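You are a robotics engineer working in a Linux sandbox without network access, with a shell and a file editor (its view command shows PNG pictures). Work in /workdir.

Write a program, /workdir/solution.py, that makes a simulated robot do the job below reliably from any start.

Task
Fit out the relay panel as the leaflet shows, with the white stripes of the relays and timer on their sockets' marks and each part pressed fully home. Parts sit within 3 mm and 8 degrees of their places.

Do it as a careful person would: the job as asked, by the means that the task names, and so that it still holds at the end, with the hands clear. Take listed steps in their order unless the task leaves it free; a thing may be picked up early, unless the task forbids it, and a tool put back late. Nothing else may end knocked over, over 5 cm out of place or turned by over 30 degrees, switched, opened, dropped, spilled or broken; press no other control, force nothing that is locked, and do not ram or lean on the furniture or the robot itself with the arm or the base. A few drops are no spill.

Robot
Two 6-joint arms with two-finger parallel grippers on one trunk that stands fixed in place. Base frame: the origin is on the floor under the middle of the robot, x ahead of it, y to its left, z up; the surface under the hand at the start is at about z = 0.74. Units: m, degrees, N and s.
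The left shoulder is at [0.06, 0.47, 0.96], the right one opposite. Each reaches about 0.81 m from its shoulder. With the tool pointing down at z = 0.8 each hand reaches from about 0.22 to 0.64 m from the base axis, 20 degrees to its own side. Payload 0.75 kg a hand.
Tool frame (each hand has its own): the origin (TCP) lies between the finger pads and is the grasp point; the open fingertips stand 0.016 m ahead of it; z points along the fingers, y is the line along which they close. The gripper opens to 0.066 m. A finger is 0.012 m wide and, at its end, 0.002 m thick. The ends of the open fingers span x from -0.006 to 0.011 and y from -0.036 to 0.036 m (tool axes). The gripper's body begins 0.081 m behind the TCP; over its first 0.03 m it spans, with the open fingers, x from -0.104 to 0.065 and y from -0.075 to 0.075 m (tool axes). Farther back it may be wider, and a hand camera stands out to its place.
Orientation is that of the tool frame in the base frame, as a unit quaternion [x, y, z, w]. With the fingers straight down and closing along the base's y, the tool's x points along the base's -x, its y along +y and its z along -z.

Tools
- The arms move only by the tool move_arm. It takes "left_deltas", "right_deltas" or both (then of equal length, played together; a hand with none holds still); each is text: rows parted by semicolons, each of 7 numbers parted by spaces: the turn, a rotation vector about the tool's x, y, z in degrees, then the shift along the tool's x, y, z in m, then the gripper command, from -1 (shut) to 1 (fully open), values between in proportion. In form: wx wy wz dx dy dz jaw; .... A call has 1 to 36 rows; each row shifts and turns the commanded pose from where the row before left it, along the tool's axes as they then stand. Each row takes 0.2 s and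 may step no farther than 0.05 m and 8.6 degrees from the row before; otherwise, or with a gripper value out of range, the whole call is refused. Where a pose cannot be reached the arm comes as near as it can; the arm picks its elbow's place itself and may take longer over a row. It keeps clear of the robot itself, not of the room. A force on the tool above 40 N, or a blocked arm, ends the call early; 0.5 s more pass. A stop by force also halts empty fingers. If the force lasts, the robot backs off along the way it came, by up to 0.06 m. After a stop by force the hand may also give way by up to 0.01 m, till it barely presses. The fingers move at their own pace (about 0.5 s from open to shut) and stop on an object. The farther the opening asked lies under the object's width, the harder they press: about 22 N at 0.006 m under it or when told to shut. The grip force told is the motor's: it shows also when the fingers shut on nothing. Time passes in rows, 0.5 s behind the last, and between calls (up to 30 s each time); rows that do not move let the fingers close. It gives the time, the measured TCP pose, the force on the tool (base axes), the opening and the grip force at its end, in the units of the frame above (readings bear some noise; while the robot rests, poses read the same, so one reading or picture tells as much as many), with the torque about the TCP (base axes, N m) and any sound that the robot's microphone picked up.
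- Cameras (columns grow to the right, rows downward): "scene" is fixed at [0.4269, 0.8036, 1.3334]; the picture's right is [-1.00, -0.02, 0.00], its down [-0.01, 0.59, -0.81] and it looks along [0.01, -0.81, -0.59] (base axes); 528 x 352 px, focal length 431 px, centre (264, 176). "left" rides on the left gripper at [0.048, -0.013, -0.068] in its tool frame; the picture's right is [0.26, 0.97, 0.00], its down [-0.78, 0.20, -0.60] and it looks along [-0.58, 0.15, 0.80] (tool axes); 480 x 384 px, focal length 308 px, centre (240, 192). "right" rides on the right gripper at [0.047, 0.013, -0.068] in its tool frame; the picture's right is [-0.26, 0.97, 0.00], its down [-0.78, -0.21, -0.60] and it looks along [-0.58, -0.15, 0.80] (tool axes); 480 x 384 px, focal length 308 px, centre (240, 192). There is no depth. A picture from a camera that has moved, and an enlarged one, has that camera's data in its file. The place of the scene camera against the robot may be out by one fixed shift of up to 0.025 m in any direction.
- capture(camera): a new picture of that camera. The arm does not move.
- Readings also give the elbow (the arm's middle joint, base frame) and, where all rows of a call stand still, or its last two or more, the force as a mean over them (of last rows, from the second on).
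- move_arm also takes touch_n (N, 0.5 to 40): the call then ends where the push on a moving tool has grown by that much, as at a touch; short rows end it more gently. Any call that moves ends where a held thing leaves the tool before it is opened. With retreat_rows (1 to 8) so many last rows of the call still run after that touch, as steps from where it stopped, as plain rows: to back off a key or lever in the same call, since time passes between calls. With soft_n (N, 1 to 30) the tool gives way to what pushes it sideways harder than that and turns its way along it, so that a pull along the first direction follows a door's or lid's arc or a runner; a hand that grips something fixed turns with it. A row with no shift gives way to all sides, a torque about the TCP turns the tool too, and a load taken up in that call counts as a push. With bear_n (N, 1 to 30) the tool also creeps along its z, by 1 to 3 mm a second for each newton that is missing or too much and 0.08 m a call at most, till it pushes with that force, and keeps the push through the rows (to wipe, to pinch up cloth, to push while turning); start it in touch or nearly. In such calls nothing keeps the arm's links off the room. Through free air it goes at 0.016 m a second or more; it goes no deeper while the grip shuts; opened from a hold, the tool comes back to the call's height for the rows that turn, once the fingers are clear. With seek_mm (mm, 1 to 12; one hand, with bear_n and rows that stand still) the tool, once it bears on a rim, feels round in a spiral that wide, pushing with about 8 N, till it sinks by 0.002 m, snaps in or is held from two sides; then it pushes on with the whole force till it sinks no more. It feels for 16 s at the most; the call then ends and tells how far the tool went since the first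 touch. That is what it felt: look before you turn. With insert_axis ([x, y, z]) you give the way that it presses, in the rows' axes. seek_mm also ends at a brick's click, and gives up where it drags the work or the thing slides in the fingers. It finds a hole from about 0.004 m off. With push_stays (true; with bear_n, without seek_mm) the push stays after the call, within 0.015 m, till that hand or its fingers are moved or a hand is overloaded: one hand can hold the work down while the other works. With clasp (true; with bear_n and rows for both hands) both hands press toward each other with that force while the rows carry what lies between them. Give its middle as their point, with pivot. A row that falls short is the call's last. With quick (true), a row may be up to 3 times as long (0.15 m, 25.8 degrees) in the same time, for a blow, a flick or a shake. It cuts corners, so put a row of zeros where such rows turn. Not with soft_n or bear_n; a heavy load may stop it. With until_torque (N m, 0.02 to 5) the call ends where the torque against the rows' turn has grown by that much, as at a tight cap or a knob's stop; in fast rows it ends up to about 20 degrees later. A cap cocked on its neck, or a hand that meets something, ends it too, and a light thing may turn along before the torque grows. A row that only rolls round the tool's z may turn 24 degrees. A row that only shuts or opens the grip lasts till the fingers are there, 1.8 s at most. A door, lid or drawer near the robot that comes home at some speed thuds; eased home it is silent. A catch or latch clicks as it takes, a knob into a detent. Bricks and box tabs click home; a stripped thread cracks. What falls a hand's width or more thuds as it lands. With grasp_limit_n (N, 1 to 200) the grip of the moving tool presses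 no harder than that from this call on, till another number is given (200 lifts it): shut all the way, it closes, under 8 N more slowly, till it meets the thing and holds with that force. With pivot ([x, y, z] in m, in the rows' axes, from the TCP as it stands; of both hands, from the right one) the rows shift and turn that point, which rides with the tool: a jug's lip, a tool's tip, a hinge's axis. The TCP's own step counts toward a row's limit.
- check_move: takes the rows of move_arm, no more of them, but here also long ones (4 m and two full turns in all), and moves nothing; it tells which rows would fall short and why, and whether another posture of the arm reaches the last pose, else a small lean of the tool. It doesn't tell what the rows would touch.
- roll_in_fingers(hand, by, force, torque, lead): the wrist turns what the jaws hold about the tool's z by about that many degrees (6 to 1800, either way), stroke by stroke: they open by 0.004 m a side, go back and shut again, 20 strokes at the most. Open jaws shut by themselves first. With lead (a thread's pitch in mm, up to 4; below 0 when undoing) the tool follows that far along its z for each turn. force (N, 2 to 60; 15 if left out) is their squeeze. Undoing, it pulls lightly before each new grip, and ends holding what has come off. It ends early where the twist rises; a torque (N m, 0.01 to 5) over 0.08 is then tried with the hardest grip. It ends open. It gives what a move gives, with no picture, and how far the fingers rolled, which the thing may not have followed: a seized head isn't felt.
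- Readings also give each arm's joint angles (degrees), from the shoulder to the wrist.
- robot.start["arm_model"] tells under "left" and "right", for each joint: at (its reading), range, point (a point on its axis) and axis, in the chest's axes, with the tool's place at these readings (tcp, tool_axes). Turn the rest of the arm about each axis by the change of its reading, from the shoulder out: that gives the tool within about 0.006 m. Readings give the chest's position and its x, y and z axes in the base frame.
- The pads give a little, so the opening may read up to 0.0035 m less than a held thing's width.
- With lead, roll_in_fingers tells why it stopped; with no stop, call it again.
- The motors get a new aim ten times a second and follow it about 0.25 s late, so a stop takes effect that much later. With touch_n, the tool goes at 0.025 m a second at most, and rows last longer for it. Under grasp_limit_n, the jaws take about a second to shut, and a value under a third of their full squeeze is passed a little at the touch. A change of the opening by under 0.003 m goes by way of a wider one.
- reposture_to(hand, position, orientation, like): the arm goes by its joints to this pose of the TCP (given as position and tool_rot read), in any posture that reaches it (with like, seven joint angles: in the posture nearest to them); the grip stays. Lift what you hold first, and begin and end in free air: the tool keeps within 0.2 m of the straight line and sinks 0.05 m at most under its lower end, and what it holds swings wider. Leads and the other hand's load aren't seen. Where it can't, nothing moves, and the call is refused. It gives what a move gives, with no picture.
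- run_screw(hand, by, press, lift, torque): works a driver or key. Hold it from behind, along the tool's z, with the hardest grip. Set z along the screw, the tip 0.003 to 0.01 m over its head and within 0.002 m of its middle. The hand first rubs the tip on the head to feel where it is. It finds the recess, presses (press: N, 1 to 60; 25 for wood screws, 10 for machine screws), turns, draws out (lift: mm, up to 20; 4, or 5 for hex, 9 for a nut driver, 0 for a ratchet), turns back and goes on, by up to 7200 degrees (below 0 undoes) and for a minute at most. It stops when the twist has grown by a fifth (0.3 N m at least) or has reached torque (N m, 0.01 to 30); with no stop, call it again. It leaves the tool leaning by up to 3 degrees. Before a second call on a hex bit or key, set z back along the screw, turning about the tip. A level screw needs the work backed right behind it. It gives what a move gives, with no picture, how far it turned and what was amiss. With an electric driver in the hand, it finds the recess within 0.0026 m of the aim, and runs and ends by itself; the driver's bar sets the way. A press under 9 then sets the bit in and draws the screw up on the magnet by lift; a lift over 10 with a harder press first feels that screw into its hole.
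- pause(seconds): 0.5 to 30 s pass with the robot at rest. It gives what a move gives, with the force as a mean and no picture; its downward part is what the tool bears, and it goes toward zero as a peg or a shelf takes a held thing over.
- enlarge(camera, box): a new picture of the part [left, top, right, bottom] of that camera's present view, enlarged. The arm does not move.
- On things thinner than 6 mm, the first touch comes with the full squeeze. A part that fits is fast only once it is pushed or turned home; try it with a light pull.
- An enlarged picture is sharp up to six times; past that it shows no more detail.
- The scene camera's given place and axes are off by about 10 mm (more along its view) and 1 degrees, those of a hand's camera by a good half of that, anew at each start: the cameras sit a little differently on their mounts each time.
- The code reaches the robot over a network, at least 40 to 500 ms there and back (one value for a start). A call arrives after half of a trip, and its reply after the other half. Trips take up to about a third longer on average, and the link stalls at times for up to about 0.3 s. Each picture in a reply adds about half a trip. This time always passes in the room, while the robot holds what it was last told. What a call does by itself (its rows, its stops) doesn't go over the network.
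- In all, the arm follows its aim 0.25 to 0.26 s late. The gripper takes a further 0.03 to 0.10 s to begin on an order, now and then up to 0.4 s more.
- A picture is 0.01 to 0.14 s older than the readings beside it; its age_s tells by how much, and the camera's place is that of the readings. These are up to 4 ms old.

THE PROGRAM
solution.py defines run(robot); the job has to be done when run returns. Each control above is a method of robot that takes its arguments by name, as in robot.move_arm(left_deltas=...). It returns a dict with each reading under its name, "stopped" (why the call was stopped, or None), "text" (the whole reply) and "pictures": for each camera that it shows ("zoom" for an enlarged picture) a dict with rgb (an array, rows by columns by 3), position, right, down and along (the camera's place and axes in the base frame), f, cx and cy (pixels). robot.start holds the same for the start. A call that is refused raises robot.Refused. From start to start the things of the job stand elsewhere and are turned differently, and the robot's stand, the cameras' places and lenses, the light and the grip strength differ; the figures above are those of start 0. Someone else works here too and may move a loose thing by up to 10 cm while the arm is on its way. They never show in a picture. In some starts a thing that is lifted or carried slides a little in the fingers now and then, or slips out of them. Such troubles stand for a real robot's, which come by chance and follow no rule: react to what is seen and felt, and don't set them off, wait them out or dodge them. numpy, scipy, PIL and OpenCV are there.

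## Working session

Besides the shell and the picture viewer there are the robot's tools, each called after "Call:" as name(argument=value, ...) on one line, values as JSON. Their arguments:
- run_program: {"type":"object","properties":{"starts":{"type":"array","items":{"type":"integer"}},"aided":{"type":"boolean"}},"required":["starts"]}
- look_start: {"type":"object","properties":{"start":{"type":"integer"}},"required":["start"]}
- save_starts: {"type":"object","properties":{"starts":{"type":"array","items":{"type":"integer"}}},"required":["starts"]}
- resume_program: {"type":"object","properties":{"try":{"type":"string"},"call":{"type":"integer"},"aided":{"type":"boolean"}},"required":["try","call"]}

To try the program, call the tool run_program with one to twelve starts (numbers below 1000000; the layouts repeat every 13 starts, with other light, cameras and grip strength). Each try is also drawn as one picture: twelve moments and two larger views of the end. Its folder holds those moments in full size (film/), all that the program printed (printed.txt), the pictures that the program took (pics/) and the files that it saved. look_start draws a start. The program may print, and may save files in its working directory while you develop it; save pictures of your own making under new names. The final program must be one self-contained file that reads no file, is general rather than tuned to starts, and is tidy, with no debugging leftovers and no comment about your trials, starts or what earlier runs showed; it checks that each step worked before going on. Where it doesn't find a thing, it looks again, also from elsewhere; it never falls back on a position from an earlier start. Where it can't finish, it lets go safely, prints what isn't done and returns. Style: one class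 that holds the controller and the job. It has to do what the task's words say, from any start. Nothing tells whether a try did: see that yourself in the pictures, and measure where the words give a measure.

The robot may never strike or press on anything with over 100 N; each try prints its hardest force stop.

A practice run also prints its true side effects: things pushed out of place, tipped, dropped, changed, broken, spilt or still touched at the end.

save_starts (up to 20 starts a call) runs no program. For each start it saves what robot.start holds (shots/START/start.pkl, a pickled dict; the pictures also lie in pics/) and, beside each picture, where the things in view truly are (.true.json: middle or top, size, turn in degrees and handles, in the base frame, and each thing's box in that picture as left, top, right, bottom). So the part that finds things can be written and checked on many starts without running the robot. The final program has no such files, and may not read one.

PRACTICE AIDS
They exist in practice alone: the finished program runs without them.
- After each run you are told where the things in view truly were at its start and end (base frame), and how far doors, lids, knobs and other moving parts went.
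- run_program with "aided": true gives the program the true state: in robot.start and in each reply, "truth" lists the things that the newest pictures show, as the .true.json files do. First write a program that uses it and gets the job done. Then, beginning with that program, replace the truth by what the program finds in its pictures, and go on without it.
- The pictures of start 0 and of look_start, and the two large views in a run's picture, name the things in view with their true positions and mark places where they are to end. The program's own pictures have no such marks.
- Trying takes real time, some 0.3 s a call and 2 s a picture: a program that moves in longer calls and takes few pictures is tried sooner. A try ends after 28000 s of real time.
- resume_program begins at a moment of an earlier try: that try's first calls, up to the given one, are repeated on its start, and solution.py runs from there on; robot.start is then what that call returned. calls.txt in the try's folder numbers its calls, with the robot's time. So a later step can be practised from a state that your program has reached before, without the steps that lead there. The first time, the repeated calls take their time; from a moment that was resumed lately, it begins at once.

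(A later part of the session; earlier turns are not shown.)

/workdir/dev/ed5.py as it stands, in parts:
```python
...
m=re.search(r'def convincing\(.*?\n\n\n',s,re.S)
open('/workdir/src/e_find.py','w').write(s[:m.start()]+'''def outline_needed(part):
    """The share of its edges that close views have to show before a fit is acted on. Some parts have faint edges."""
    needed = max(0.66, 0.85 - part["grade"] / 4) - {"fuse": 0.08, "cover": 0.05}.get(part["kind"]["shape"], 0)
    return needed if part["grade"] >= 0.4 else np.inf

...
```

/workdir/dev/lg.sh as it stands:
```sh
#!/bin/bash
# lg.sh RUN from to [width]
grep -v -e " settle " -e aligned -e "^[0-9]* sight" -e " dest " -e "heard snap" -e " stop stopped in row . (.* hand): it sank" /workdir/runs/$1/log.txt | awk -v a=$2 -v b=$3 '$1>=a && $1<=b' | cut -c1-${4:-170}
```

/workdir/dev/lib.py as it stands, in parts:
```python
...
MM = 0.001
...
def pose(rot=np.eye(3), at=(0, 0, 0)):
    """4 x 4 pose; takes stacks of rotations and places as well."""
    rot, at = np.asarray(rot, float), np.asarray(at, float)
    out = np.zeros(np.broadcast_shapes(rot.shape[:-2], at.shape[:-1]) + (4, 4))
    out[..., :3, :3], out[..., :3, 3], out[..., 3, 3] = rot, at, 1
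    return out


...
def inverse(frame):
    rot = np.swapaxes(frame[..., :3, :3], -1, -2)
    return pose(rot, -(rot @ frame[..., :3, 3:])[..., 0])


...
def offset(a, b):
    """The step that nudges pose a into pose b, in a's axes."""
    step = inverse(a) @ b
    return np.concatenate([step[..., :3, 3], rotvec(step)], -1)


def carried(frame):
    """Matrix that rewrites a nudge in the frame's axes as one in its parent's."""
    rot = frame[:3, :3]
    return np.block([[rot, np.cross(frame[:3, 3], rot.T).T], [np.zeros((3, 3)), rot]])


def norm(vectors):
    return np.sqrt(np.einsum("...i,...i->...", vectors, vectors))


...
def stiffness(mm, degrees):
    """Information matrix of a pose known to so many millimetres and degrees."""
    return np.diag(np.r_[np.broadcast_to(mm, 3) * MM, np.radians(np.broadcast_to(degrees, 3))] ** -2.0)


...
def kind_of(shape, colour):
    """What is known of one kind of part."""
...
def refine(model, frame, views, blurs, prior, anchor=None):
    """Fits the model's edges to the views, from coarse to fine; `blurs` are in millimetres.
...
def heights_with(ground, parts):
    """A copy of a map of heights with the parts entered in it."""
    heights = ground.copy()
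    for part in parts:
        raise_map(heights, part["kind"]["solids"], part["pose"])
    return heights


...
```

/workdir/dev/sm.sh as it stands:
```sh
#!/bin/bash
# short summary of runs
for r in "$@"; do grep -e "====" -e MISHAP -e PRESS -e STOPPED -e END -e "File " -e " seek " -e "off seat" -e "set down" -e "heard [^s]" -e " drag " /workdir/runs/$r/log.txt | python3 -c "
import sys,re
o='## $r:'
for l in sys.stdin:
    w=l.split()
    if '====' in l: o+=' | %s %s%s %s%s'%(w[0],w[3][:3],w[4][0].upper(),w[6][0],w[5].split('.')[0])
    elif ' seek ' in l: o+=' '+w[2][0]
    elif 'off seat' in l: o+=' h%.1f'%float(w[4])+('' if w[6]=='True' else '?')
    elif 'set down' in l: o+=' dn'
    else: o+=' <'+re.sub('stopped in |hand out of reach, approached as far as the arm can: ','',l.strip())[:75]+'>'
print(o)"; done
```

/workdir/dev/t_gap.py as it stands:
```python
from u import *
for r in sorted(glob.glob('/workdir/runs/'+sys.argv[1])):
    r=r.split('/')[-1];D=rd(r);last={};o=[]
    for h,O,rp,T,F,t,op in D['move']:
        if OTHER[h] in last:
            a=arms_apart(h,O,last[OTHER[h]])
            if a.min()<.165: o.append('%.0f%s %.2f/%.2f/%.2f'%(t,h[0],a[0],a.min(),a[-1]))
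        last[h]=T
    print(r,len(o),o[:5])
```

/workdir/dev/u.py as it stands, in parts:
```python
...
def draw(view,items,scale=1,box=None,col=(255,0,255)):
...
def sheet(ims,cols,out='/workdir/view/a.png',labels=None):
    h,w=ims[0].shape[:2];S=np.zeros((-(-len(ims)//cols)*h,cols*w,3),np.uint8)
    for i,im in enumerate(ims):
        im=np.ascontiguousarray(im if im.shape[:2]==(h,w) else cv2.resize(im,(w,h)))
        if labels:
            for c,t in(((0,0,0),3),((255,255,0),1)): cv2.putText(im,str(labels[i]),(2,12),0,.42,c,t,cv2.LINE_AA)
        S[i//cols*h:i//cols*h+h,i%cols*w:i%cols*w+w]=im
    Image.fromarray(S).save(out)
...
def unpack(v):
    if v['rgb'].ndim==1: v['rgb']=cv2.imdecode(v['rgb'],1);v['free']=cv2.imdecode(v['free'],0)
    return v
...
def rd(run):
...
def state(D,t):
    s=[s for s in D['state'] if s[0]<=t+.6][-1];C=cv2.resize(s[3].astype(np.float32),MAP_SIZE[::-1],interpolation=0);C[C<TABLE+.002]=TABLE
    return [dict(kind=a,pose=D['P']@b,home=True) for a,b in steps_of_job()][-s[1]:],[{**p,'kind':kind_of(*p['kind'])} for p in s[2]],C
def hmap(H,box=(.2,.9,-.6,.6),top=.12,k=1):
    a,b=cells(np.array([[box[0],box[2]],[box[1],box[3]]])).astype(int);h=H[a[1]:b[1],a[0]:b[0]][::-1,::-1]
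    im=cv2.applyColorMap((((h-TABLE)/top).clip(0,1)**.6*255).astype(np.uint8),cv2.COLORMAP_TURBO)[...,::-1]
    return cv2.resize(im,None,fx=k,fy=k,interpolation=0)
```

Call:
run_program(starts=[121,122,123,124,125,126,127,128,129,130,131,132], aided=true)

```text
start 121: the program ran to its end; ended at 1926 s after 853 calls; force stops 1, the hardest at 40 N; side effects: none; picture: runs/037_start121/film.png
truly, at the start (base frame, m): blue topped relay middle [0.386, 0.117, 0.756], turned -84.0 degrees; orange relay middle [0.32, 0.308, 0.772], turned 23.0 degrees; blue topped relay middle [0.633, -0.003, 0.772], turned -141.0 degrees; grey timer middle [0.348, 0.241, 0.774], turned -122.0 degrees; green fuse middle [0.569, -0.213, 0.747], turned 149.0 degrees; green fuse middle [0.556, -0.106, 0.747], turned 62.0 degrees; red fuse middle [0.309, -0.12, 0.747], turned -169.0 degrees; clear fuse cover middle [0.307, -0.199, 0.758], turned -36.0 degrees; clear fuse cover middle [0.412, -0.296, 0.758], turned -145.0 degrees; clear fuse cover middle [0.338, 0.004, 0.758], turned -18.0 degrees; red link plug middle [0.416, 0.376, 0.759], turned 128.0 degrees; yellow link plug middle [0.714, 0.348, 0.759], turned -159.0 degrees; blue link plug middle [0.659, 0.174, 0.759], turned -141.0 degrees; black link plug middle [0.659, 0.308, 0.746], turned -35.0 degrees; new blue coil middle [0.485, -0.36, 0.753], turned -82.0 degrees; blue work shirt middle [0.516, 0.623, 0.784], its own corners (two of the hem, then the upper outer ends) [[0.423, 0.615, 0.744], [0.527, 0.642, 0.742], [0.436, 0.494, 0.752], [0.448, 0.682, 0.741]], the middle of its top edge [0.627, 0.591, 0.744], 12% lying open
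truly, at the end (base frame, m): blue topped relay middle [0.579, 0.153, 0.785], turned -90.0 degrees; orange relay middle [0.579, 0.092, 0.785], turned -90.0 degrees; blue topped relay middle [0.58, 0.03, 0.785], turned -90.0 degrees; grey timer middle [0.58, -0.034, 0.787], turned -90.0 degrees; green fuse middle [0.489, 0.162, 0.77], turned -90.0 degrees; green fuse middle [0.489, 0.122, 0.77], turned 90.0 degrees; red fuse middle [0.489, 0.082, 0.77], turned -90.0 degrees; clear fuse cover middle [0.488, 0.082, 0.776], turned -91.0 degrees; clear fuse cover middle [0.488, 0.122, 0.776], turned 90.0 degrees; clear fuse cover middle [0.488, 0.162, 0.776], turned -90.0 degrees; red link plug middle [0.512, 0.024, 0.771], turned -90.0 degrees; yellow link plug middle [0.512, -0.036, 0.771], turned 90.0 degrees; blue link plug middle [0.468, 0.024, 0.771], turned -90.0 degrees; black link plug middle [0.468, -0.036, 0.77], turned -90.0 degrees
red fuse: the jaws didn't shut on the part as they should
All parts are fitted.

start 122: the program ran to its end; ended at 2069 s after 916 calls; force stops 0; side effects: none; picture: runs/037_start122/film.png
truly, at the start (base frame, m): blue topped relay middle [0.322, 0.125, 0.772], turned 57.0 degrees; orange relay middle [0.354, 0.022, 0.772], turned 92.0 degrees; blue topped relay middle [0.397, 0.39, 0.772], turned 51.0 degrees; grey timer middle [0.688, 0.125, 0.756], turned 177.0 degrees; green fuse middle [0.648, -0.148, 0.747], turned -70.0 degrees; green fuse middle [0.564, -0.107, 0.747], turned 65.0 degrees; red fuse middle [0.428, -0.045, 0.752], turned 104.0 degrees; clear fuse cover middle [0.562, -0.179, 0.758], turned 102.0 degrees; clear fuse cover middle [0.641, -0.079, 0.758], turned 178.0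 degrees; clear fuse cover middle [0.544, -0.256, 0.758], turned 167.0 degrees; red link plug middle [0.618, 0.214, 0.762], turned 0.0 degrees; yellow link plug middle [0.383, 0.144, 0.759], turned 27.0 degrees; blue link plug middle [0.446, 0.204, 0.759], turned 46.0 degrees; black link plug middle [0.353, 0.222, 0.759], turned 50.0 degrees
truly, at the end (base frame, m): blue topped relay middle [0.58, 0.029, 0.785], turned -90.0 degrees; orange relay middle [0.58, 0.091, 0.784], turned -90.0 degrees; blue topped relay middle [0.581, 0.153, 0.785], turned -90.0 degrees; grey timer middle [0.58, -0.033, 0.786], turned -90.0 degrees; green fuse middle [0.489, 0.122, 0.77], turned 90.0 degrees; green fuse middle [0.489, 0.162, 0.77], turned -90.0 degrees; red fuse middle [0.489, 0.082, 0.77], turned -90.0 degrees; clear fuse cover middle [0.488, 0.122, 0.776], turned -90.0 degrees; clear fuse cover middle [0.488, 0.082, 0.776], turned 90.0 degrees; clear fuse cover middle [0.488, 0.162, 0.776], turned -90.0 degrees; red link plug middle [0.512, 0.024, 0.771], turned -90.0 degrees; yellow link plug middle [0.512, -0.036, 0.771], turned 90.0 degrees; blue link plug middle [0.468, 0.024, 0.771], turned 90.0 degrees; black link plug middle [0.468, -0.036, 0.771], turned -90.0 degrees; new blue coil middle [0.485, -0.36, 0.753], turned -82.0 degrees
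fuse cover: the part isn't where it was
All parts are fitted.

start 123: the program ran to its end; ended at 2119 s after 881 calls; force stops 0; side effects: none; picture: runs/037_start123/film.png
truly, at the start (base frame, m): blue topped relay middle [0.321, 0.126, 0.772], turned 102.0 degrees; orange relay middle [0.661, 0.422, 0.772], turned -33.0 degrees; blue topped relay middle [0.588, 0.105, 0.772], turned 58.0 degrees; grey timer middle [0.628, 0.178, 0.756], turned 75.0 degrees; green fuse middle [0.346, -0.219, 0.747], turned 62.0 degrees; green fuse middle [0.328, 0.019, 0.747], turned 2.0 degrees; red fuse middle [0.451, 0.102, 0.755], turned 87.0 degrees; clear fuse cover middle [0.288, -0.037, 0.758], turned 79.0 degrees; clear fuse cover middle [0.526, -0.168, 0.758], turned 23.0 degrees; clear fuse cover middle [0.61, -0.056, 0.758], turned -160.0 degrees; red link plug middle [0.757, 0.284, 0.759], turned -22.0 degrees; yellow link plug middle [0.38, 0.146, 0.759], turned 158.0 degrees; blue link plug middle [0.336, 0.241, 0.759], turned -22.0 degrees; black link plug middle [0.386, 0.246, 0.759], turned 60.0 degrees; new blue coil middle [0.435, -0.31, 0.753], turned -82.0 degrees
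truly, at the end (base frame, m): blue topped relay middle [0.53, 0.203, 0.784], turned -90.0 degrees; orange relay middle [0.531, 0.141, 0.785], turned -90.0 degrees; blue topped relay middle [0.53, 0.079, 0.785], turned -90.0 degrees; grey timer middle [0.53, 0.017, 0.786], turned -90.0 degrees; green fuse middle [0.439, 0.172, 0.77], turned -90.0 degrees; green fuse middle [0.439, 0.212, 0.77], turned 90.0 degrees; red fuse middle [0.439, 0.132, 0.77], turned 90.0 degrees; clear fuse cover middle [0.438, 0.212, 0.776], turned -90.0 degrees; clear fuse cover middle [0.438, 0.172, 0.776], turned 90.0 degrees; clear fuse cover middle [0.438, 0.132, 0.776], turned -90.0 degrees; red link plug middle [0.462, 0.074, 0.77], turned -90.0 degrees; yellow link plug middle [0.462, 0.014, 0.771], turned 90.0 degrees; blue link plug middle [0.418, 0.074, 0.771], turned 90.0 degrees; black link plug middle [0.418, 0.014, 0.771], turned 90.0 degrees; grey arc cover middle [0.45, -0.47, 0.83], turned -90.0 degrees; red armature middle [0.45, -0.47, 0.812], turned -90.0 degrees
timer: stopped in row 10 (left hand): the held thing left the tool; the commanded pose is now the measured one
All parts are fitted.

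start 124: the program ran to its end; ended at 2045 s after 918 calls; force stops 0; side effects: none; picture: runs/037_start124/film.png
truly, at the start (base frame, m): blue topped relay middle [0.63, 0.146, 0.772], turned 98.0 degrees; orange relay middle [0.619, -0.057, 0.772], turned 84.0 degrees; blue topped relay middle [0.632, 0.074, 0.772], turned 16.0 degrees; grey timer middle [0.547, -0.06, 0.77], turned -160.0 degrees; green fuse middle [0.353, -0.236, 0.747], turned -3.0 degrees; green fuse middle [0.459, -0.538, 0.747], turned 13.0 degrees; red fuse middle [0.624, -0.114, 0.747], turned 53.0 degrees; clear fuse cover middle [0.303, -0.468, 0.758], turned 80.0 degrees; clear fuse cover middle [0.53, -0.509, 0.758], turned 143.0 degrees; clear fuse cover middle [0.615, -0.353, 0.758], turned -166.0 degrees; red link plug middle [0.347, -0.069, 0.759], turned -86.0 degrees; yellow link plug middle [0.539, -0.372, 0.759], turned -26.0 degrees; blue link plug middle [0.309, 0.071, 0.759], turned -177.0 degrees; black link plug middle [0.492, 0.127, 0.759], turned 67.0 degrees; blue work shirt middle [0.467, 0.373, 0.784], its own corners (two of the hem, then the upper outer ends) [[0.373, 0.365, 0.744], [0.477, 0.392, 0.742], [0.386, 0.244, 0.752], [0.398, 0.432, 0.741]], the middle of its top edge [0.577, 0.341, 0.744], 12% lying open
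truly, at the end (base frame, m): blue topped relay middle [0.53, -0.097, 0.785], turned -90.0 degrees; orange relay middle [0.53, -0.159, 0.784], turned -90.0 degrees; blue topped relay middle [0.531, -0.221, 0.785], turned -90.0 degrees; grey timer middle [0.53, -0.283, 0.786], turned -90.0 degrees; green fuse middle [0.439, -0.088, 0.77], turned 90.0 degrees; green fuse middle [0.439, -0.128, 0.77], turned 90.0 degrees; red fuse middle [0.438, -0.168, 0.77], turned 90.0 degrees; clear fuse cover middle [0.438, -0.128, 0.776], turned -90.0 degrees; clear fuse cover middle [0.438, -0.088, 0.776], turned 90.0 degrees; clear fuse cover middle [0.438, -0.168, 0.776], turned -90.0 degrees; red link plug middle [0.462, -0.226, 0.771], turned -90.0 degrees; yellow link plug middle [0.462, -0.286, 0.771], turned -90.0 degrees; blue link plug middle [0.418, -0.226, 0.771], turned 90.0 degrees; black link plug middle [0.418, -0.286, 0.771], turned 90.0 degrees; blue work shirt middle [0.467, 0.373, 0.784], its own corners (two of the hem, then the upper outer ends) [[0.373, 0.365, 0.744], [0.477, 0.392, 0.742], [0.386, 0.244, 0.752], [0.398, 0.432, 0.741]], the middle of its top edge [0.577, 0.341, 0.744], 12% lying open
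blue relay: the part slipped out of the fingers
All parts are fitted.

start 125: the program ran to its end; ended at 1677 s after 706 calls; force stops 0; side effects: none; picture: runs/037_start125/film.png
truly, at the start (base frame, m): blue topped relay middle [0.602, -0.068, 0.772], turned 153.0 degrees; orange relay middle [0.612, 0.234, 0.772], turned -34.0 degrees; blue topped relay middle [0.582, 0.069, 0.772], turned -20.0 degrees; grey timer middle [0.33, 0.059, 0.774], turned -161.0 degrees; green fuse middle [0.526, -0.25, 0.747], turned 65.0 degrees; green fuse middle [0.369, 0.211, 0.747], turned 108.0 degrees; red fuse middle [0.275, -0.17, 0.747], turned -17.0 degrees; clear fuse cover middle [0.341, -0.259, 0.758], turned 6.0 degrees; clear fuse cover middle [0.326, -0.047, 0.758], turned 14.0 degrees; clear fuse cover middle [0.637, -0.15, 0.758], turned 42.0 degrees; red link plug middle [0.621, 0.16, 0.759], turned -109.0 degrees; yellow link plug middle [0.396, 0.374, 0.759], turned 127.0 degrees; blue link plug middle [0.309, 0.333, 0.759], turned -75.0 degrees; black link plug middle [0.485, 0.215, 0.759], turned 33.0 degrees; new blue coil middle [0.435, -0.36, 0.753], turned -82.0 degrees
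truly, at the end (base frame, m): blue topped relay middle [0.53, 0.029, 0.785], turned -90.0 degrees; orange relay middle [0.53, 0.091, 0.784], turned -90.0 degrees; blue topped relay middle [0.53, 0.153, 0.784], turned -90.0 degrees; grey timer middle [0.529, -0.033, 0.787], turned -90.0 degrees; green fuse middle [0.439, 0.122, 0.77], turned 90.0 degrees; green fuse middle [0.439, 0.162, 0.77], turned 90.0 degrees; red fuse middle [0.439, 0.082, 0.77], turned 90.0 degrees; clear fuse cover middle [0.438, 0.122, 0.776], turned 90.0 degrees; clear fuse cover middle [0.438, 0.162, 0.776], turned 90.0 degrees; clear fuse cover middle [0.438, 0.082, 0.776], turned 90.0 degrees; red link plug middle [0.462, 0.024, 0.771], turned -90.0 degrees; yellow link plug middle [0.462, -0.036, 0.771], turned -90.0 degrees; blue link plug middle [0.418, 0.024, 0.77], turned 90.0 degrees; black link plug middle [0.418, -0.036, 0.771], turned -90.0 degrees; grey arc cover middle [0.45, -0.52, 0.83], turned -90.0 degrees; new blue coil middle [0.435, -0.36, 0.753], turned -82.0 degrees
All parts are fitted.

start 126: the program ran to its end; ended at 1630 s after 788 calls; force stops 0; side effects: none; picture: runs/037_start126/film.png
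truly, at the start (base frame, m): blue topped relay middle [0.517, 0.228, 0.756], turned 22.0 degrees; orange relay middle [0.346, 0.077, 0.772], turned -147.0 degrees; blue topped relay middle [0.397, -0.061, 0.772], turned -126.0 degrees; grey timer middle [0.574, 0.023, 0.768], turned 0.0 degrees; green fuse middle [0.427, -0.147, 0.752], turned 125.0 degrees; green fuse middle [0.386, -0.424, 0.747], turned -137.0 degrees; red fuse middle [0.291, -0.246, 0.747], turned 97.0 degrees; clear fuse cover middle [0.546, -0.463, 0.758], turned 102.0 degrees; clear fuse cover middle [0.391, -0.279, 0.758], turned -45.0 degrees; clear fuse cover middle [0.611, -0.329, 0.758], turned -117.0 degrees; red link plug middle [0.309, -0.133, 0.759], turned -26.0 degrees; yellow link plug middle [0.349, -0.082, 0.759], turned -101.0 degrees; blue link plug middle [0.514, 0.012, 0.749], turned -22.0 degrees; black link plug middle [0.665, -0.154, 0.759], turned -8.0 degrees; new blue coil middle [0.485, -0.56, 0.753], turned -82.0 degrees; leaflet middle [0.818, -0.134, 0.873], turned -95.0 degrees
truly, at the end (base frame, m): blue topped relay middle [0.58, -0.171, 0.785], turned -90.0 degrees; orange relay middle [0.58, -0.109, 0.784], turned -90.0 degrees; blue topped relay middle [0.579, -0.047, 0.785], turned -90.0 degrees; grey timer middle [0.58, -0.233, 0.787], turned -90.0 degrees; green fuse middle [0.489, -0.078, 0.77], turned 90.0 degrees; green fuse middle [0.489, -0.038, 0.77], turned 90.0 degrees; red fuse middle [0.489, -0.118, 0.77], turned -90.0 degrees; clear fuse cover middle [0.488, -0.078, 0.776], turned -89.0 degrees; clear fuse cover middle [0.488, -0.118, 0.776], turned 90.0 degrees; clear fuse cover middle [0.488, -0.038, 0.776], turned -90.0 degrees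; red link plug middle [0.512, -0.176, 0.771], turned 90.0 degrees; yellow link plug middle [0.512, -0.236, 0.771], turned 90.0 degrees; blue link plug middle [0.468, -0.176, 0.771], turned 90.0 degrees; black link plug middle [0.468, -0.236, 0.771], turned 90.0 degrees
All parts are fitted.

start 127: the program ran to its end; ended at 1673 s after 750 calls; force stops 0; side effects: none; picture: runs/037_start127/film.png
truly, at the start (base frame, m): blue topped relay middle [0.705, 0.198, 0.772], turned 76.0 degrees; orange relay middle [0.637, 0.074, 0.772], turned -100.0 degrees; blue topped relay middle [0.411, 0.063, 0.772], turned -178.0 degrees; grey timer middle [0.316, 0.065, 0.774], turned 133.0 degrees; green fuse middle [0.609, -0.378, 0.747], turned -120.0 degrees; green fuse middle [0.311, -0.441, 0.747], turned 139.0 degrees; red fuse middle [0.359, -0.325, 0.747], turned -9.0 degrees; clear fuse cover middle [0.357, -0.078, 0.758], turned 89.0 degrees; clear fuse cover middle [0.506, -0.325, 0.758], turned -152.0 degrees; clear fuse cover middle [0.631, -0.271, 0.758], turned 173.0 degrees; red link plug middle [0.617, 0.135, 0.759], turned -179.0 degrees; yellow link plug middle [0.587, -0.122, 0.759], turned 149.0 degrees; blue link plug middle [0.3, 0.169, 0.759], turned -135.0 degrees; black link plug middle [0.634, -0.039, 0.759], turned -71.0 degrees
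truly, at the end (base frame, m): blue topped relay middle [0.53, -0.121, 0.784], turned -90.0 degrees; orange relay middle [0.53, -0.059, 0.784], turned -90.0 degrees; blue topped relay middle [0.53, 0.003, 0.785], turned -90.0 degrees; grey timer middle [0.529, -0.183, 0.787], turned -90.0 degrees; green fuse middle [0.439, 0.012, 0.77], turned -90.0 degrees; green fuse middle [0.439, -0.028, 0.77], turned -90.0 degrees; red fuse middle [0.439, -0.068, 0.77], turned 90.0 degrees; clear fuse cover middle [0.438, -0.028, 0.776], turned 90.0 degrees; clear fuse cover middle [0.438, 0.012, 0.776], turned 90.0 degrees; clear fuse cover middle [0.438, -0.068, 0.776], turned -90.0 degrees; red link plug middle [0.462, -0.126, 0.771], turned -90.0 degrees; yellow link plug middle [0.462, -0.186, 0.771], turned 90.0 degrees; blue link plug middle [0.418, -0.126, 0.771], turned -90.0 degrees; black link plug middle [0.418, -0.186, 0.771], turned -90.0 degrees; blue work shirt middle [0.467, 0.473, 0.784], its own corners (two of the hem, then the upper outer ends) [[0.373, 0.465, 0.744], [0.477, 0.492, 0.742], [0.386, 0.344, 0.752], [0.398, 0.532, 0.741]], the middle of its top edge [0.577, 0.441, 0.744], 12% lying open
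All parts are fitted.

start 128: the program ran to its end; ended at 2142 s after 1023 calls; force stops 1, the hardest at 42 N; side effects: none; picture: runs/037_start128/film.png
truly, at the start (base frame, m): blue topped relay middle [0.476, 0.066, 0.772], turned 147.0 degrees; orange relay middle [0.544, 0.375, 0.756], turned 64.0 degrees; blue topped relay middle [0.35, 0.154, 0.772], turned -117.0 degrees; grey timer middle [0.652, 0.376, 0.756], turned -16.0 degrees; green fuse middle [0.539, -0.129, 0.747], turned 88.0 degrees; green fuse middle [0.407, -0.166, 0.747], turned 35.0 degrees; red fuse middle [0.587, -0.295, 0.747], turned 16.0 degrees; clear fuse cover middle [0.446, -0.26, 0.758], turned 11.0 degrees; clear fuse cover middle [0.637, -0.188, 0.758], turned -86.0 degrees; clear fuse cover middle [0.454, -0.384, 0.758], turned -91.0 degrees; red link plug middle [0.436, 0.3, 0.759], turned 126.0 degrees; yellow link plug middle [0.654, -0.14, 0.759], turned 74.0 degrees; blue link plug middle [0.722, 0.298, 0.759], turned -64.0 degrees; black link plug middle [0.481, -0.007, 0.759], turned -111.0 degrees
truly, at the end (base frame, m): blue topped relay middle [0.63, 0.103, 0.784], turned -90.0 degrees; orange relay middle [0.63, 0.041, 0.784], turned -90.0 degrees; blue topped relay middle [0.63, -0.021, 0.785], turned -90.0 degrees; grey timer middle [0.63, -0.083, 0.786], turned -90.0 degrees; green fuse middle [0.539, 0.072, 0.77], turned 90.0 degrees; green fuse middle [0.539, 0.112, 0.77], turned 90.0 degrees; red fuse middle [0.539, 0.032, 0.77], turned 90.0 degrees; clear fuse cover middle [0.538, 0.112, 0.776], turned 90.0 degrees; clear fuse cover middle [0.538, 0.032, 0.776], turned -90.0 degrees; clear fuse cover middle [0.538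, 0.072, 0.776], turned 90.0 degrees; red link plug middle [0.562, -0.026, 0.771], turned -90.0 degrees; yellow link plug middle [0.562, -0.086, 0.771], turned 90.0 degrees; blue link plug middle [0.518, -0.025, 0.771], turned -90.0 degrees; black link plug middle [0.518, -0.086, 0.77], turned -90.0 degrees
All parts are fitted.

start 129: the program ran to its end; ended at 1943 s after 863 calls; force stops 1, the hardest at 41 N; side effects: none; picture: runs/037_start129/film.png
truly, at the start (base frame, m): blue topped relay middle [0.363, 0.265, 0.772], turned -129.0 degrees; orange relay middle [0.545, 0.375, 0.756], turned -116.0 degrees; blue topped relay middle [0.469, 0.212, 0.777], turned -90.0 degrees; grey timer middle [0.631, 0.119, 0.774], turned -74.0 degrees; green fuse middle [0.604, -0.156, 0.747], turned -13.0 degrees; green fuse middle [0.583, -0.335, 0.747], turned -177.0 degrees; red fuse middle [0.397, -0.136, 0.747], turned -13.0 degrees; clear fuse cover middle [0.407, 0.015, 0.758], turned -134.0 degrees; clear fuse cover middle [0.645, -0.261, 0.758], turned 4.0 degrees; clear fuse cover middle [0.331, -0.316, 0.758], turned -88.0 degrees; red link plug middle [0.671, 0.293, 0.759], turned -103.0 degrees; yellow link plug middle [0.652, -0.128, 0.759], turned 77.0 degrees; blue link plug middle [0.465, 0.15, 0.759], turned -25.0 degrees; black link plug middle [0.312, 0.066, 0.759], turned 125.0 degrees; new blue coil middle [0.485, -0.41, 0.753], turned -82.0 degrees
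truly, at the end (base frame, m): blue topped relay middle [0.581, -0.021, 0.785], turned -90.0 degrees; orange relay middle [0.58, 0.041, 0.784], turned -90.0 degrees; blue topped relay middle [0.58, 0.103, 0.785], turned -90.0 degrees; grey timer middle [0.579, -0.083, 0.787], turned -90.0 degrees; green fuse middle [0.488, 0.072, 0.77], turned -90.0 degrees; green fuse middle [0.489, 0.112, 0.77], turned -90.0 degrees; red fuse middle [0.489, 0.032, 0.77], turned 90.0 degrees; clear fuse cover middle [0.488, 0.112, 0.776], turned -90.0 degrees; clear fuse cover middle [0.488, 0.032, 0.776], turned 90.0 degrees; clear fuse cover middle [0.488, 0.072, 0.776], turned 90.0 degrees; red link plug middle [0.512, -0.025, 0.771], turned -90.0 degrees; yellow link plug middle [0.512, -0.086, 0.771], turned 90.0 degrees; blue link plug middle [0.468, -0.026, 0.771], turned -90.0 degrees; black link plug middle [0.468, -0.086, 0.771], turned 90.0 degrees
All parts are fitted.

start 130: the program ran to its end; ended at 2056 s after 881 calls; force stops 0; side effects: none; picture: runs/037_start130/film.png
truly, at the start (base frame, m): blue topped relay middle [0.428, 0.023, 0.772], turned 10.0 degrees; orange relay middle [0.369, 0.105, 0.772], turned 87.0 degrees; blue topped relay middle [0.312, 0.234, 0.772], turned 125.0 degrees; grey timer middle [0.49, 0.203, 0.766], turned 158.0 degrees; green fuse middle [0.485, -0.093, 0.747], turned -71.0 degrees; green fuse middle [0.72, -0.181, 0.747], turned -171.0 degrees; red fuse middle [0.615, -0.135, 0.747], turned 81.0 degrees; clear fuse cover middle [0.542, -0.196, 0.758], turned 25.0 degrees; clear fuse cover middle [0.573, -0.296, 0.758], turned -160.0 degrees; clear fuse cover middle [0.278, -0.045, 0.758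], turned -16.0 degrees; red link plug middle [0.292, 0.152, 0.759], turned 100.0 degrees; yellow link plug middle [0.412, -0.033, 0.759], turned 93.0 degrees; blue link plug middle [0.614, 0.399, 0.759], turned -160.0 degrees; black link plug middle [0.674, 0.131, 0.759], turned -94.0 degrees; new blue coil middle [0.485, -0.36, 0.753], turned -82.0 degrees
truly, at the end (base frame, m): blue topped relay middle [0.58, 0.029, 0.785], turned -90.0 degrees; orange relay middle [0.58, 0.091, 0.784], turned -90.0 degrees; blue topped relay middle [0.58, 0.153, 0.785], turned -90.0 degrees; grey timer middle [0.58, -0.033, 0.787], turned -90.0 degrees; green fuse middle [0.489, 0.162, 0.77], turned 90.0 degrees; green fuse middle [0.489, 0.122, 0.77], turned -90.0 degrees; red fuse middle [0.489, 0.082, 0.77], turned -90.0 degrees; clear fuse cover middle [0.488, 0.082, 0.776], turned -90.0 degrees; clear fuse cover middle [0.488, 0.122, 0.776], turned -90.0 degrees; clear fuse cover middle [0.488, 0.162, 0.776], turned 90.0 degrees; red link plug middle [0.512, 0.024, 0.771], turned -90.0 degrees; yellow link plug middle [0.512, -0.036, 0.771], turned 90.0 degrees; blue link plug middle [0.468, 0.024, 0.771], turned -90.0 degrees; black link plug middle [0.468, -0.036, 0.771], turned 90.0 degrees
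All parts are fitted.

start 131: the program ran to its end; ended at 2608 s after 1101 calls; force stops 0; side effects: none; picture: runs/037_start131/film.png
truly, at the start (base frame, m): blue topped relay middle [0.389, -0.057, 0.756], turned -107.0 degrees; orange relay middle [0.371, 0.242, 0.756], turned 68.0 degrees; blue topped relay middle [0.421, -0.001, 0.772], turned -119.0 degrees; grey timer middle [0.529, 0.112, 0.774], turned 81.0 degrees; green fuse middle [0.448, -0.204, 0.747], turned 103.0 degrees; green fuse middle [0.375, -0.405, 0.747], turned -42.0 degrees; red fuse middle [0.568, -0.445, 0.747], turned 127.0 degrees; clear fuse cover middle [0.555, -0.215, 0.758], turned 99.0 degrees; clear fuse cover middle [0.616, -0.342, 0.758], turned -151.0 degrees; clear fuse cover middle [0.315, -0.221, 0.758], turned 65.0 degrees; red link plug middle [0.666, -0.129, 0.759], turned 76.0 degrees; yellow link plug middle [0.636, 0.098, 0.746], turned 119.0 degrees; blue link plug middle [0.682, 0.188, 0.759], turned 68.0 degrees; black link plug middle [0.429, 0.046, 0.751], turned 179.0 degrees
truly, at the end (base frame, m): blue topped relay middle [0.58, 0.053, 0.785], turned -90.0 degrees; orange relay middle [0.58, -0.009, 0.785], turned -90.0 degrees; blue topped relay middle [0.58, -0.071, 0.784], turned -90.0 degrees; grey timer middle [0.58, -0.133, 0.787], turned -90.0 degrees; green fuse middle [0.489, 0.022, 0.77], turned -90.0 degrees; green fuse middle [0.489, 0.062, 0.77], turned 90.0 degrees; red fuse middle [0.489, -0.018, 0.77], turned -90.0 degrees; clear fuse cover middle [0.488, 0.062, 0.776], turned 90.0 degrees; clear fuse cover middle [0.488, -0.018, 0.776], turned -90.0 degrees; clear fuse cover middle [0.488, 0.022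, 0.776], turned -90.0 degrees; red link plug middle [0.512, -0.076, 0.771], turned 90.0 degrees; yellow link plug middle [0.512, -0.136, 0.77], turned 90.0 degrees; blue link plug middle [0.468, -0.076, 0.771], turned -90.0 degrees; black link plug middle [0.468, -0.136, 0.771], turned -90.0 degrees
yellow plug: the jaws didn't shut on the part as they should
yellow plug: the jaws didn't shut on the part as they should
yellow plug: the jaws didn't shut on the part as they should
yellow plug: the jaws didn't shut on the part as they should
blue relay: the part slipped out of the fingers
All parts are fitted.

start 132: the program ran to its end; ended at 1603 s after 839 calls; force stops 0; side effects: none; picture: runs/037_start132/film.png
truly, at the start (base frame, m): blue topped relay middle [0.698, 0.194, 0.772], turned -180.0 degrees; orange relay middle [0.637, 0.227, 0.772], turned 25.0 degrees; blue topped relay middle [0.717, 0.364, 0.772], turned 73.0 degrees; grey timer middle [0.351, 0.212, 0.774], turned 149.0 degrees; green fuse middle [0.491, -0.079, 0.755], turned 92.0 degrees; green fuse middle [0.658, -0.086, 0.747], turned 166.0 degrees; red fuse middle [0.604, -0.207, 0.747], turned 167.0 degrees; clear fuse cover middle [0.658, 0.066, 0.758], turned -11.0 degrees; clear fuse cover middle [0.377, -0.15, 0.758], turned 111.0 degrees; clear fuse cover middle [0.328, 0.094, 0.758], turned 93.0 degrees; red link plug middle [0.359, 0.354, 0.759], turned 137.0 degrees; yellow link plug middle [0.412, 0.28, 0.759], turned -50.0 degrees; blue link plug middle [0.478, 0.316, 0.759], turned -114.0 degrees; black link plug middle [0.609, 0.295, 0.759], turned -1.0 degrees; new blue coil middle [0.485, -0.26, 0.753], turned -82.0 degrees; blue work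 shirt middle [0.517, 0.723, 0.784], its own corners (two of the hem, then the upper outer ends) [[0.423, 0.715, 0.744], [0.527, 0.742, 0.742], [0.436, 0.594, 0.752], [0.448, 0.782, 0.741]], the middle of its top edge [0.627, 0.691, 0.744], 12% lying open
truly, at the end (base frame, m): blue topped relay middle [0.579, 0.129, 0.785], turned -90.0 degrees; orange relay middle [0.58, 0.191, 0.784], turned -90.0 degrees; blue topped relay middle [0.58, 0.253, 0.784], turned -90.0 degrees; grey timer middle [0.579, 0.068, 0.787], turned -90.0 degrees; green fuse middle [0.489, 0.262, 0.77], turned 90.0 degrees; green fuse middle [0.489, 0.222, 0.77], turned -90.0 degrees; red fuse middle [0.489, 0.182, 0.77], turned 90.0 degrees; clear fuse cover middle [0.488, 0.182, 0.776], turned -90.0 degrees; clear fuse cover middle [0.488, 0.222, 0.776], turned 90.0 degrees; clear fuse cover middle [0.488, 0.262, 0.776], turned 90.0 degrees; red link plug middle [0.512, 0.124, 0.77], turned -90.0 degrees; yellow link plug middle [0.512, 0.064, 0.771], turned 90.0 degrees; blue link plug middle [0.468, 0.124, 0.77], turned 90.0 degrees; black link plug middle [0.468, 0.064, 0.771], turned -90.0 degrees; grey arc cover middle [0.5, -0.42, 0.83], turned -90.0 degrees; red armature middle [0.5, -0.42, 0.812], turned -90.0 degrees
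green fuse: the jaws didn't shut on the part as they should
red fuse: the jaws didn't shut on the part as they should
All parts are fitted.
```

```bash
cd /workdir && cp -r src keep/src037 && for r in runs/037_*; do echo $r snaps $(grep "heard" $r/log.txt | grep -o snap | wc -l) pops $(grep heard $r/log.txt | grep -o pop | wc -l) press $(grep -c PRESS $r/log.txt) other: $(grep heard $r/log.txt | grep -v -e snap -e pop | cut -c1-40 | tr '\n' ';'); done; for s in 121 128 129; do grep -v -e aligned -e settle runs/037_start$s/log.txt | grep -B4 -A2 "passed its limit" | cut -c1-150; echo; done; dev/sm.sh 037_start131; cd dev; python3 t_gap.py '037_*' | grep -v " 0 \["
```

```text
runs/037_start121 snaps 15 pops 1 press 1 other:
runs/037_start122 snaps 14 pops 0 press 0 other:
runs/037_start123 snaps 14 pops 0 press 0 other:
runs/037_start124 snaps 14 pops 0 press 1 other:
runs/037_start125 snaps 14 pops 0 press 1 other:
runs/037_start126 snaps 15 pops 1 press 2 other:
runs/037_start127 snaps 14 pops 0 press 0 other:
runs/037_start128 snaps 14 pops 0 press 1 other:
runs/037_start129 snaps 14 pops 0 press 1 other:
runs/037_start130 snaps 14 pops 0 press 0 other:
runs/037_start131 snaps 14 pops 0 press 1 other:
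runs/037_start132 snaps 14 pops 0 press 0 other:
712 in seat [83, 84] greF g 1.13 o 0.84 moved [ 0.7 0. -0.1] 0 err [-0.5 -0.1 -1.1] tilt 168 0 yaw 90.00 -89 
712 off seat 0.73 -0.12 0.09 True
712 ==== MOVE red fuse 1.22 left [ 311.5 -115.9 745.3] call 261 cpu 123 real 800
717 hover [85] redF g 0.96 o 0.55 moved [-0.5 2.7 -3.6] 0 err [ 0.6 1.4 -5.3] tilt 0 12 yaw -169.00 10 
726 STOPPED stopped in row 1 (left hand): the force on the tool passed its limit at 40 N (the readings are from after the []
726 shut 24.50 13.70 [-5.6 -2.3 -8. ] 0.00
726 MISHAP the jaws didn't shut on the part as they should

679 measure [85, 86] redF g 1.06 o 0.82 moved [1.8 1.5 0.3] 0 err [ 0.1 0.5 -0.8] tilt 20 23 yaw 90.00 89 
683 measure [87, 88] redF g 1.06 o 0.81 moved [-0.2 0.6 0.1] 0 err [-0. -0.4 -0.9] tilt 20 22 yaw 90.00 90 
689 pre [-0.8 -6.2 14.8 0.2 -0.2 -0.1]
689 heard snap
699 stop stopped in row 3 (right hand): the force on the tool passed its limit at 42 N (the readings are from after the []
699 seek True [-2.2 -0.3 0.2 -0.6 1.6 0.4]
725 in seat [89, 90] redF g 1.16 o 0.84 moved [ 0.7 -0.1 1. ] 179 err [-0.4 -0.2 -1. ] tilt 21 0 yaw 91.00 -89 

560 shut 12.60 13.70 [ 0.8 0.2 -1.2] 32.80
581 measure [75, 76] greF g 0.98 o 0.81 moved [0.2 0.4 1.2] 0 err [-0.8 -0.4 -0.7] tilt 14 16 yaw -90.00 90 
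586 measure [77, 78] greF g 0.98 o 0.82 moved [-0.1 0.1 0.1] 0 err [-0.8 -0.7 -0.2] tilt 11 15 yaw -90.00 90 
588 pre [ 0.2 -4.3 16.7 0.5 -0.2 -0.2]
602 stop stopped in row 3 (right hand): the force on the tool passed its limit at 41 N (the readings are from after the []
602 seek False [-0.5 -0.4 0.9 -0.2 0.8 2.6]
602 measure [79, 80] greF g 0.98 o 0.75 moved [-0.1 -0.2 -0.1] 2 err [ 0. -0.3 -1.1] tilt 11 17 yaw -89.00 91 

## 037_start131: | 455 greF r3 T h-0.0 | 533 greF r3 T h0.1 | 602 redF r0 T h0.1 | 663 greC r2 T h0.4 | 728 greC r1 T h0.2 | 782 greC r0 T h0.4 | 853 redP r3 T h0.3 | 930 yelP Ninf <930 drag left [627.5 100.5 768.2] [669.5 128.5 768.2]> | 964 greR l6 dn | 1114 yelP l18 <1130 MISHAP the jaws didn't shut on the part as they should> | 1152 yelP l16 <1174 MISHAP the jaws didn't shut on the part as they should> | 1188 yelP l18 <1210 MISHAP the jaws didn't shut on the part as they should> | 1231 yelP l20 <1259 MISHAP the jaws didn't shut on the part as they should> | 1274 yelP l21 dn | 1336 yelP r0 T h0.0 | 1409 bluP l6 dn | 1472 bluP r6 dn | 1542 bluP r1 T h0.6 | 1623 bluR l4 F | 1724 blaP r9 dn | 1800 blaP r1 F <1884 PRESS 0.77 1.15 1.93 True> h0.5 | 1922 bluR l1 <1950 MISHAP the part slipped out of the fingers> | 2047 bluR l2 F h-0.3 | 2145 oraR l6 dn | 2220 oraR r2 F h0.0 | 2301 bluR l7 dn | 2368 bluR r1 T h-0.4 | 2455 greR l5 dn | 2521 greR r1 F h-0.4 <2608 END cpu 220 real 2791 home 14>
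```

```bash
cd /workdir && dev/lg.sh 037_start131 930 1300 150 | grep -e shut -e inspect -e dragged -e hover | cut -c1-140; grep -B2 -A3 "MISHAP" runs/037_start132/log.txt | grep -e shut -e inspect | cut -c1-150; cd dev; python3 - <<'EOF'
from u import *
D=rd('037_start131');ims=[]
todo,parts,C=state(D,930)
H=heights_with(np.maximum(D['fx'],C),parts)
ims.append(cv2.resize(hmap(H,(.5,.78,-.07,.28)),(400,320),interpolation=0))
n=[f for f in D['fit'] if f[0]=='hover' and f[3]=='yellow'][0][1][0][0]
ims.append(unpack(D['view'][n])['rgb'])
D=rd('037_start121');w,V,s,c,T,g=[f for f in D['fit'] if f[1][0][0]==85][0]
ims.append(draw(unpack({**D['view'][85],'camera':V[0][1]}),[(kind_of(s,c)['rough'],T)]))
sheet(ims,3)
EOF
```

```text
947 dragged [-4.5 -6.3 1.9] [-9.0, 2.5, 4.0]
951 dragged [ 0.6 -0.2 1.4] [-9.4, 3.9, 4.3]
964 inspect [114, 115] yelP g 1.14 o 0.78 moved [-5.5 -2.4 -1.5] 2 err [ 0.2 -0.8 -1.7] tilt 90 90 yaw 118.00 -61 
980 hover [116] greR g 1.31 o 0.83 moved [-0.3 -0.3 0.2] 0 err [ 0.2 -0.3 0.3] tilt 0 0 yaw 81.00 80 [ 2.7 -1.3 -1.6 -1.6]
989 shut 32.20 32.80 [-0.8 0.1 0.8] 33.00
1036 inspect [119, 120] greR g 0.13 o 0.39 moved [29.2 16. 0.9] 163 err [-15.7 -10.3 17.9] tilt 90 160 yaw -31.00 -177 [ 0.1 -0.2 0. 0. ]
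1105 inspect [126, 127] greR g 1.12 o 0.80 moved [-0.4 -1.3 1.2] 0 err [-0.6 -0.6 0.8] tilt 90 90 yaw -31.00 -31 [ 4.2 -0.6 0.1 -0.6]
1120 hover [129] yelP g 1.14 o 0.74 moved [0.2 0.5 0.9] 0 err [ 0.3 -0.3 -0.7] tilt 90 90 yaw 118.00 -61 
1130 shut 37.40 31.00 [-1.4 -0.4 1.8] 32.80
1130 MISHAP the jaws didn't shut on the part as they should
1152 inspect [130, 131] yelP g 1.14 o 0.78 moved [1.3 5.4 0.4] 1 err [ 0.5 0.6 -1.3] tilt 90 91 yaw 117.00 -62 
1165 hover [132] yelP g 1.14 o 0.75 moved [-0.9 -1.9 0.3] 0 err [-0.4 -1.3 -1. ] tilt 90 91 yaw 117.00 -62 
1174 shut 37.30 31.00 [1.2 1.6 0.2] 32.50
1174 MISHAP the jaws didn't shut on the part as they should
1188 inspect [133, 134] yelP g 1.16 o 0.77 moved [ 0.3 0.3 -0. ] 1 err [-0.2 -1. -1.3] tilt 90 90 yaw 116.00 -63 
1198 hover [135] yelP g 1.16 o 0.78 moved [0.2 0.6 1.3] 0 err [ 0.1 -0.5 -0. ] tilt 90 90 yaw 116.00 -63 
1210 shut 37.10 31.00 [0.5 0.9 1.6] 32.90
1210 MISHAP the jaws didn't shut on the part as they should
1231 inspect [136, 137] yelP g 1.13 o 0.77 moved [ 2.7 6.7 -0.5] 1 err [ 0.5 0.7 -1.8] tilt 90 91 yaw 115.00 -64 
1247 hover [138] yelP g 1.13 o 0.76 moved [-0.5 -2.1 0.3] 0 err [ 0.1 -1.4 -1.5] tilt 90 91 yaw 115.00 -64 
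1259 shut 37.40 31.00 [0.4 3.5 0.1] 32.80
1259 MISHAP the jaws didn't shut on the part as they should
1274 inspect [139, 140] yelP g 1.13 o 0.76 moved [-1.7 -0.1 0.7] 1 err [-1.2 -1.4 -1.2] tilt 90 90 yaw 114.00 -66 
1284 hover [141] yelP g 1.13 o 0.74 moved [0.1 0.6 1.5] 0 err [-1. -0.8 0.3] tilt 90 90 yaw 114.00 -66 
1294 shut 30.10 31.00 [-1.5 0.5 -0.3] 33.00
357 shut 19.50 13.70 [-0.4 0.3 0.7] 24.40
357 MISHAP the jaws didn't shut on the part as they should
374 inspect [60, 61] greF g 0.88 o 0.80 moved [ 0.6 -0.5 0.3] 1 err [-1.4 -0.7 -1.3] tilt 11 7 yaw 92.00 -88 
601 shut 0.00 13.70 [0.4 0.1 2.2] 16.60
601 MISHAP the jaws didn't shut on the part as they should
616 inspect [87, 88] redF g 0.03 o 0.14 moved [-1.7 -0.7 0.2] 1 err [46.4 51.6 0.1] tilt 149 7 yaw -13.00 -15 
```

View /workdir/view/a.png

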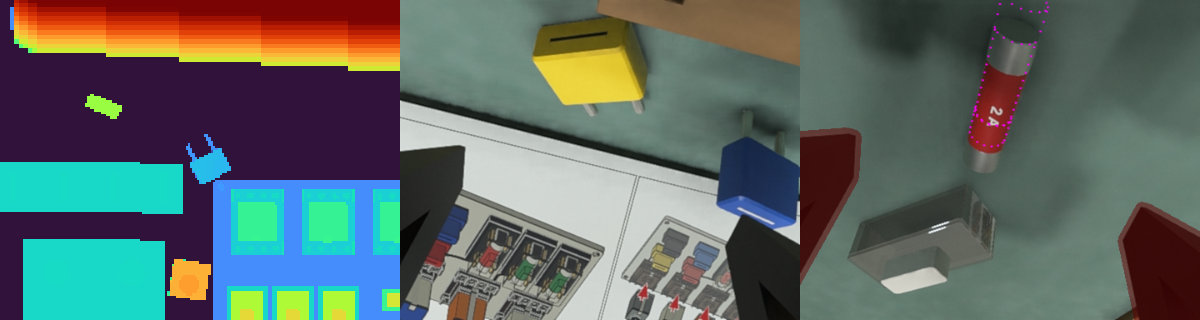

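```bash
cd /workdir/dev && grep redF ../runs/037_start121/log.txt | head -4 | cut -c1-130; cat > t_sk.py <<'EOF'
from u import *
import re,collections
R=collections.defaultdict(list);H=[]
def spotted2(part, view):
    kind, axes = part["kind"], carried(pose((inverse(view["camera"]) @ part["pose"])[:3, :3]))
    prior, fits = axes.T @ stiffness((3, 3, 0.05), (0.03, 0.03, 0.3)) @ axes, []
    for step in np.array([(0, 0, 0), (7, 0, 0), (-7, 0, 0), (0, 7, 0), (0, -7, 0)]) * MM:
        frame = refine(kind["rough"], pose(at=view["camera"][:3, :3] @ step) @ part["pose"], [view], (3, 2, 1.2, 0.6), prior)[0]
        fits.append((frame, refine(kind["rough"], frame, [view], (0.8, 0.6), stiffness(0.3, 0.5))[2]))
    return fits
for r in sorted(glob.glob('/workdir/runs/03[0567]_*')):
    r=r.split('/')[-1];D=rd(r);L=open(f'/workdir/runs/{r}/log.txt').read().splitlines();F={f[1][0][0]:f for f in D['fit'] if f[0]=='hover'}
    for l in L:
        w=l.split()
        if w[1]=='hover':
            f=F[int(w[2][1:-1])];o=float(w[7])
            if o<.68:
                p=dict(kind=kind_of(*f[2:4]),pose=f[5][2]);v=unpack({**D['view'][f[1][0][0]],'camera':f[1][0][1]});fs=spotted2(p,v);b=max(fs,key=lambda x:x[1])
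                H.append('%s %s %s o%.2f d%.0f -> o%.2f d%.0f'%(r[:4]+r[9:],w[0],w[3],o,norm(offset(p['pose'],f[4])[:3])*1e3,b[1],norm(offset(p['pose'],b[0])[:3])*1e3))
        if w[1]=='shut':
            t=float(w[0]);T=min(D['move'],key=lambda m:abs(m[5]-t))[3];y=f[4][:3,:3].T@T[:3,1]
            if o<.68: H[-1]+=' shut %s/%s'%(w[2],w[3])
            sk=np.degrees(np.arcsin(abs(y[0]))) if f[2]=='fuse' else np.degrees(np.arccos(np.abs(y).max()))
            if 7<sk<60 and float(w[3])<40: R[f[2],'up' if f[4][2,2]>.7 or f[2]=='fuse' else 'ly',int(float(w[3])),min((10,20,32,44),key=lambda a:abs(a-sk))].append(round(float(w[2])))
for k in sorted(R): print(*k,R[k])
print(*[h for h in H if float(h.split()[6][1:])>.5],sep='\n')
EOF
python3 t_sk.py
```

```text
364 inspect [49, 50] redF g 0.96 o 0.79 moved [ 0.8 0.4 -0.6] 2 err [ 1.1 -1.4 -1.7] tilt 0 11 yaw -169.00 10 
717 hover [85] redF g 0.96 o 0.55 moved [-0.5 2.7 -3.6] 0 err [ 0.6 1.4 -5.3] tilt 0 12 yaw -169.00 10 
743 inspect [86, 87] redF g 0.89 o 0.75 moved [-6. -3.9 2.2] 6 err [ 1.1 -2.2 0.5] tilt 34 18 yaw -171.00 8 
754 hover [88] redF g 0.89 o 0.77 moved [-1.4 -1.2 0.2] 0 err [-0.3 -3.4 0.7] tilt 34 18 yaw -171.00 8 
fuse up 13 10 [13, 13, 13]
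fuse up 13 20 [13]
plug ly 31 10 [0, 0, 30, 30, 30]
plug ly 31 20 [0, 0, 30, 30, 30, 30]
plug ly 31 32 [38, 38, 38, 37, 37, 36, 37, 37, 37, 37, 30]
plug up 13 10 [12, 12, 12, 12, 12, 12, 12, 12, 12]
plug up 13 20 [12, 12, 12, 12]
plug up 13 44 [12]
relay ly 32 10 [33, 34]
relay ly 32 32 [33, 34]
relay up 32 10 [32, 32, 33, 32]
relay up 32 20 [33, 33, 34, 32, 32, 32]
030_89 1481 blaP o0.61 d3 -> o0.62 d4 shut 0.00/31.00
030_89 1566 blaP o0.66 d4 -> o0.66 d4 shut 0.00/31.00
030_89 1603 blaP o0.67 d3 -> o0.70 d10 shut 0.00/31.00
030_92 676 greC o0.63 d1 -> o0.63 d1 shut 29.00/30.00
030_95 702 redF o0.56 d1 -> o0.79 d6 shut 13.00/13.70
035_104 1899 oraR o0.40 d4 -> o0.52 d14
036_112 1541 greC o0.64 d0 -> o0.64 d0 shut 29.00/30.00
037_121 717 redF o0.55 d5 -> o0.72 d6 shut 24.50/13.70
```

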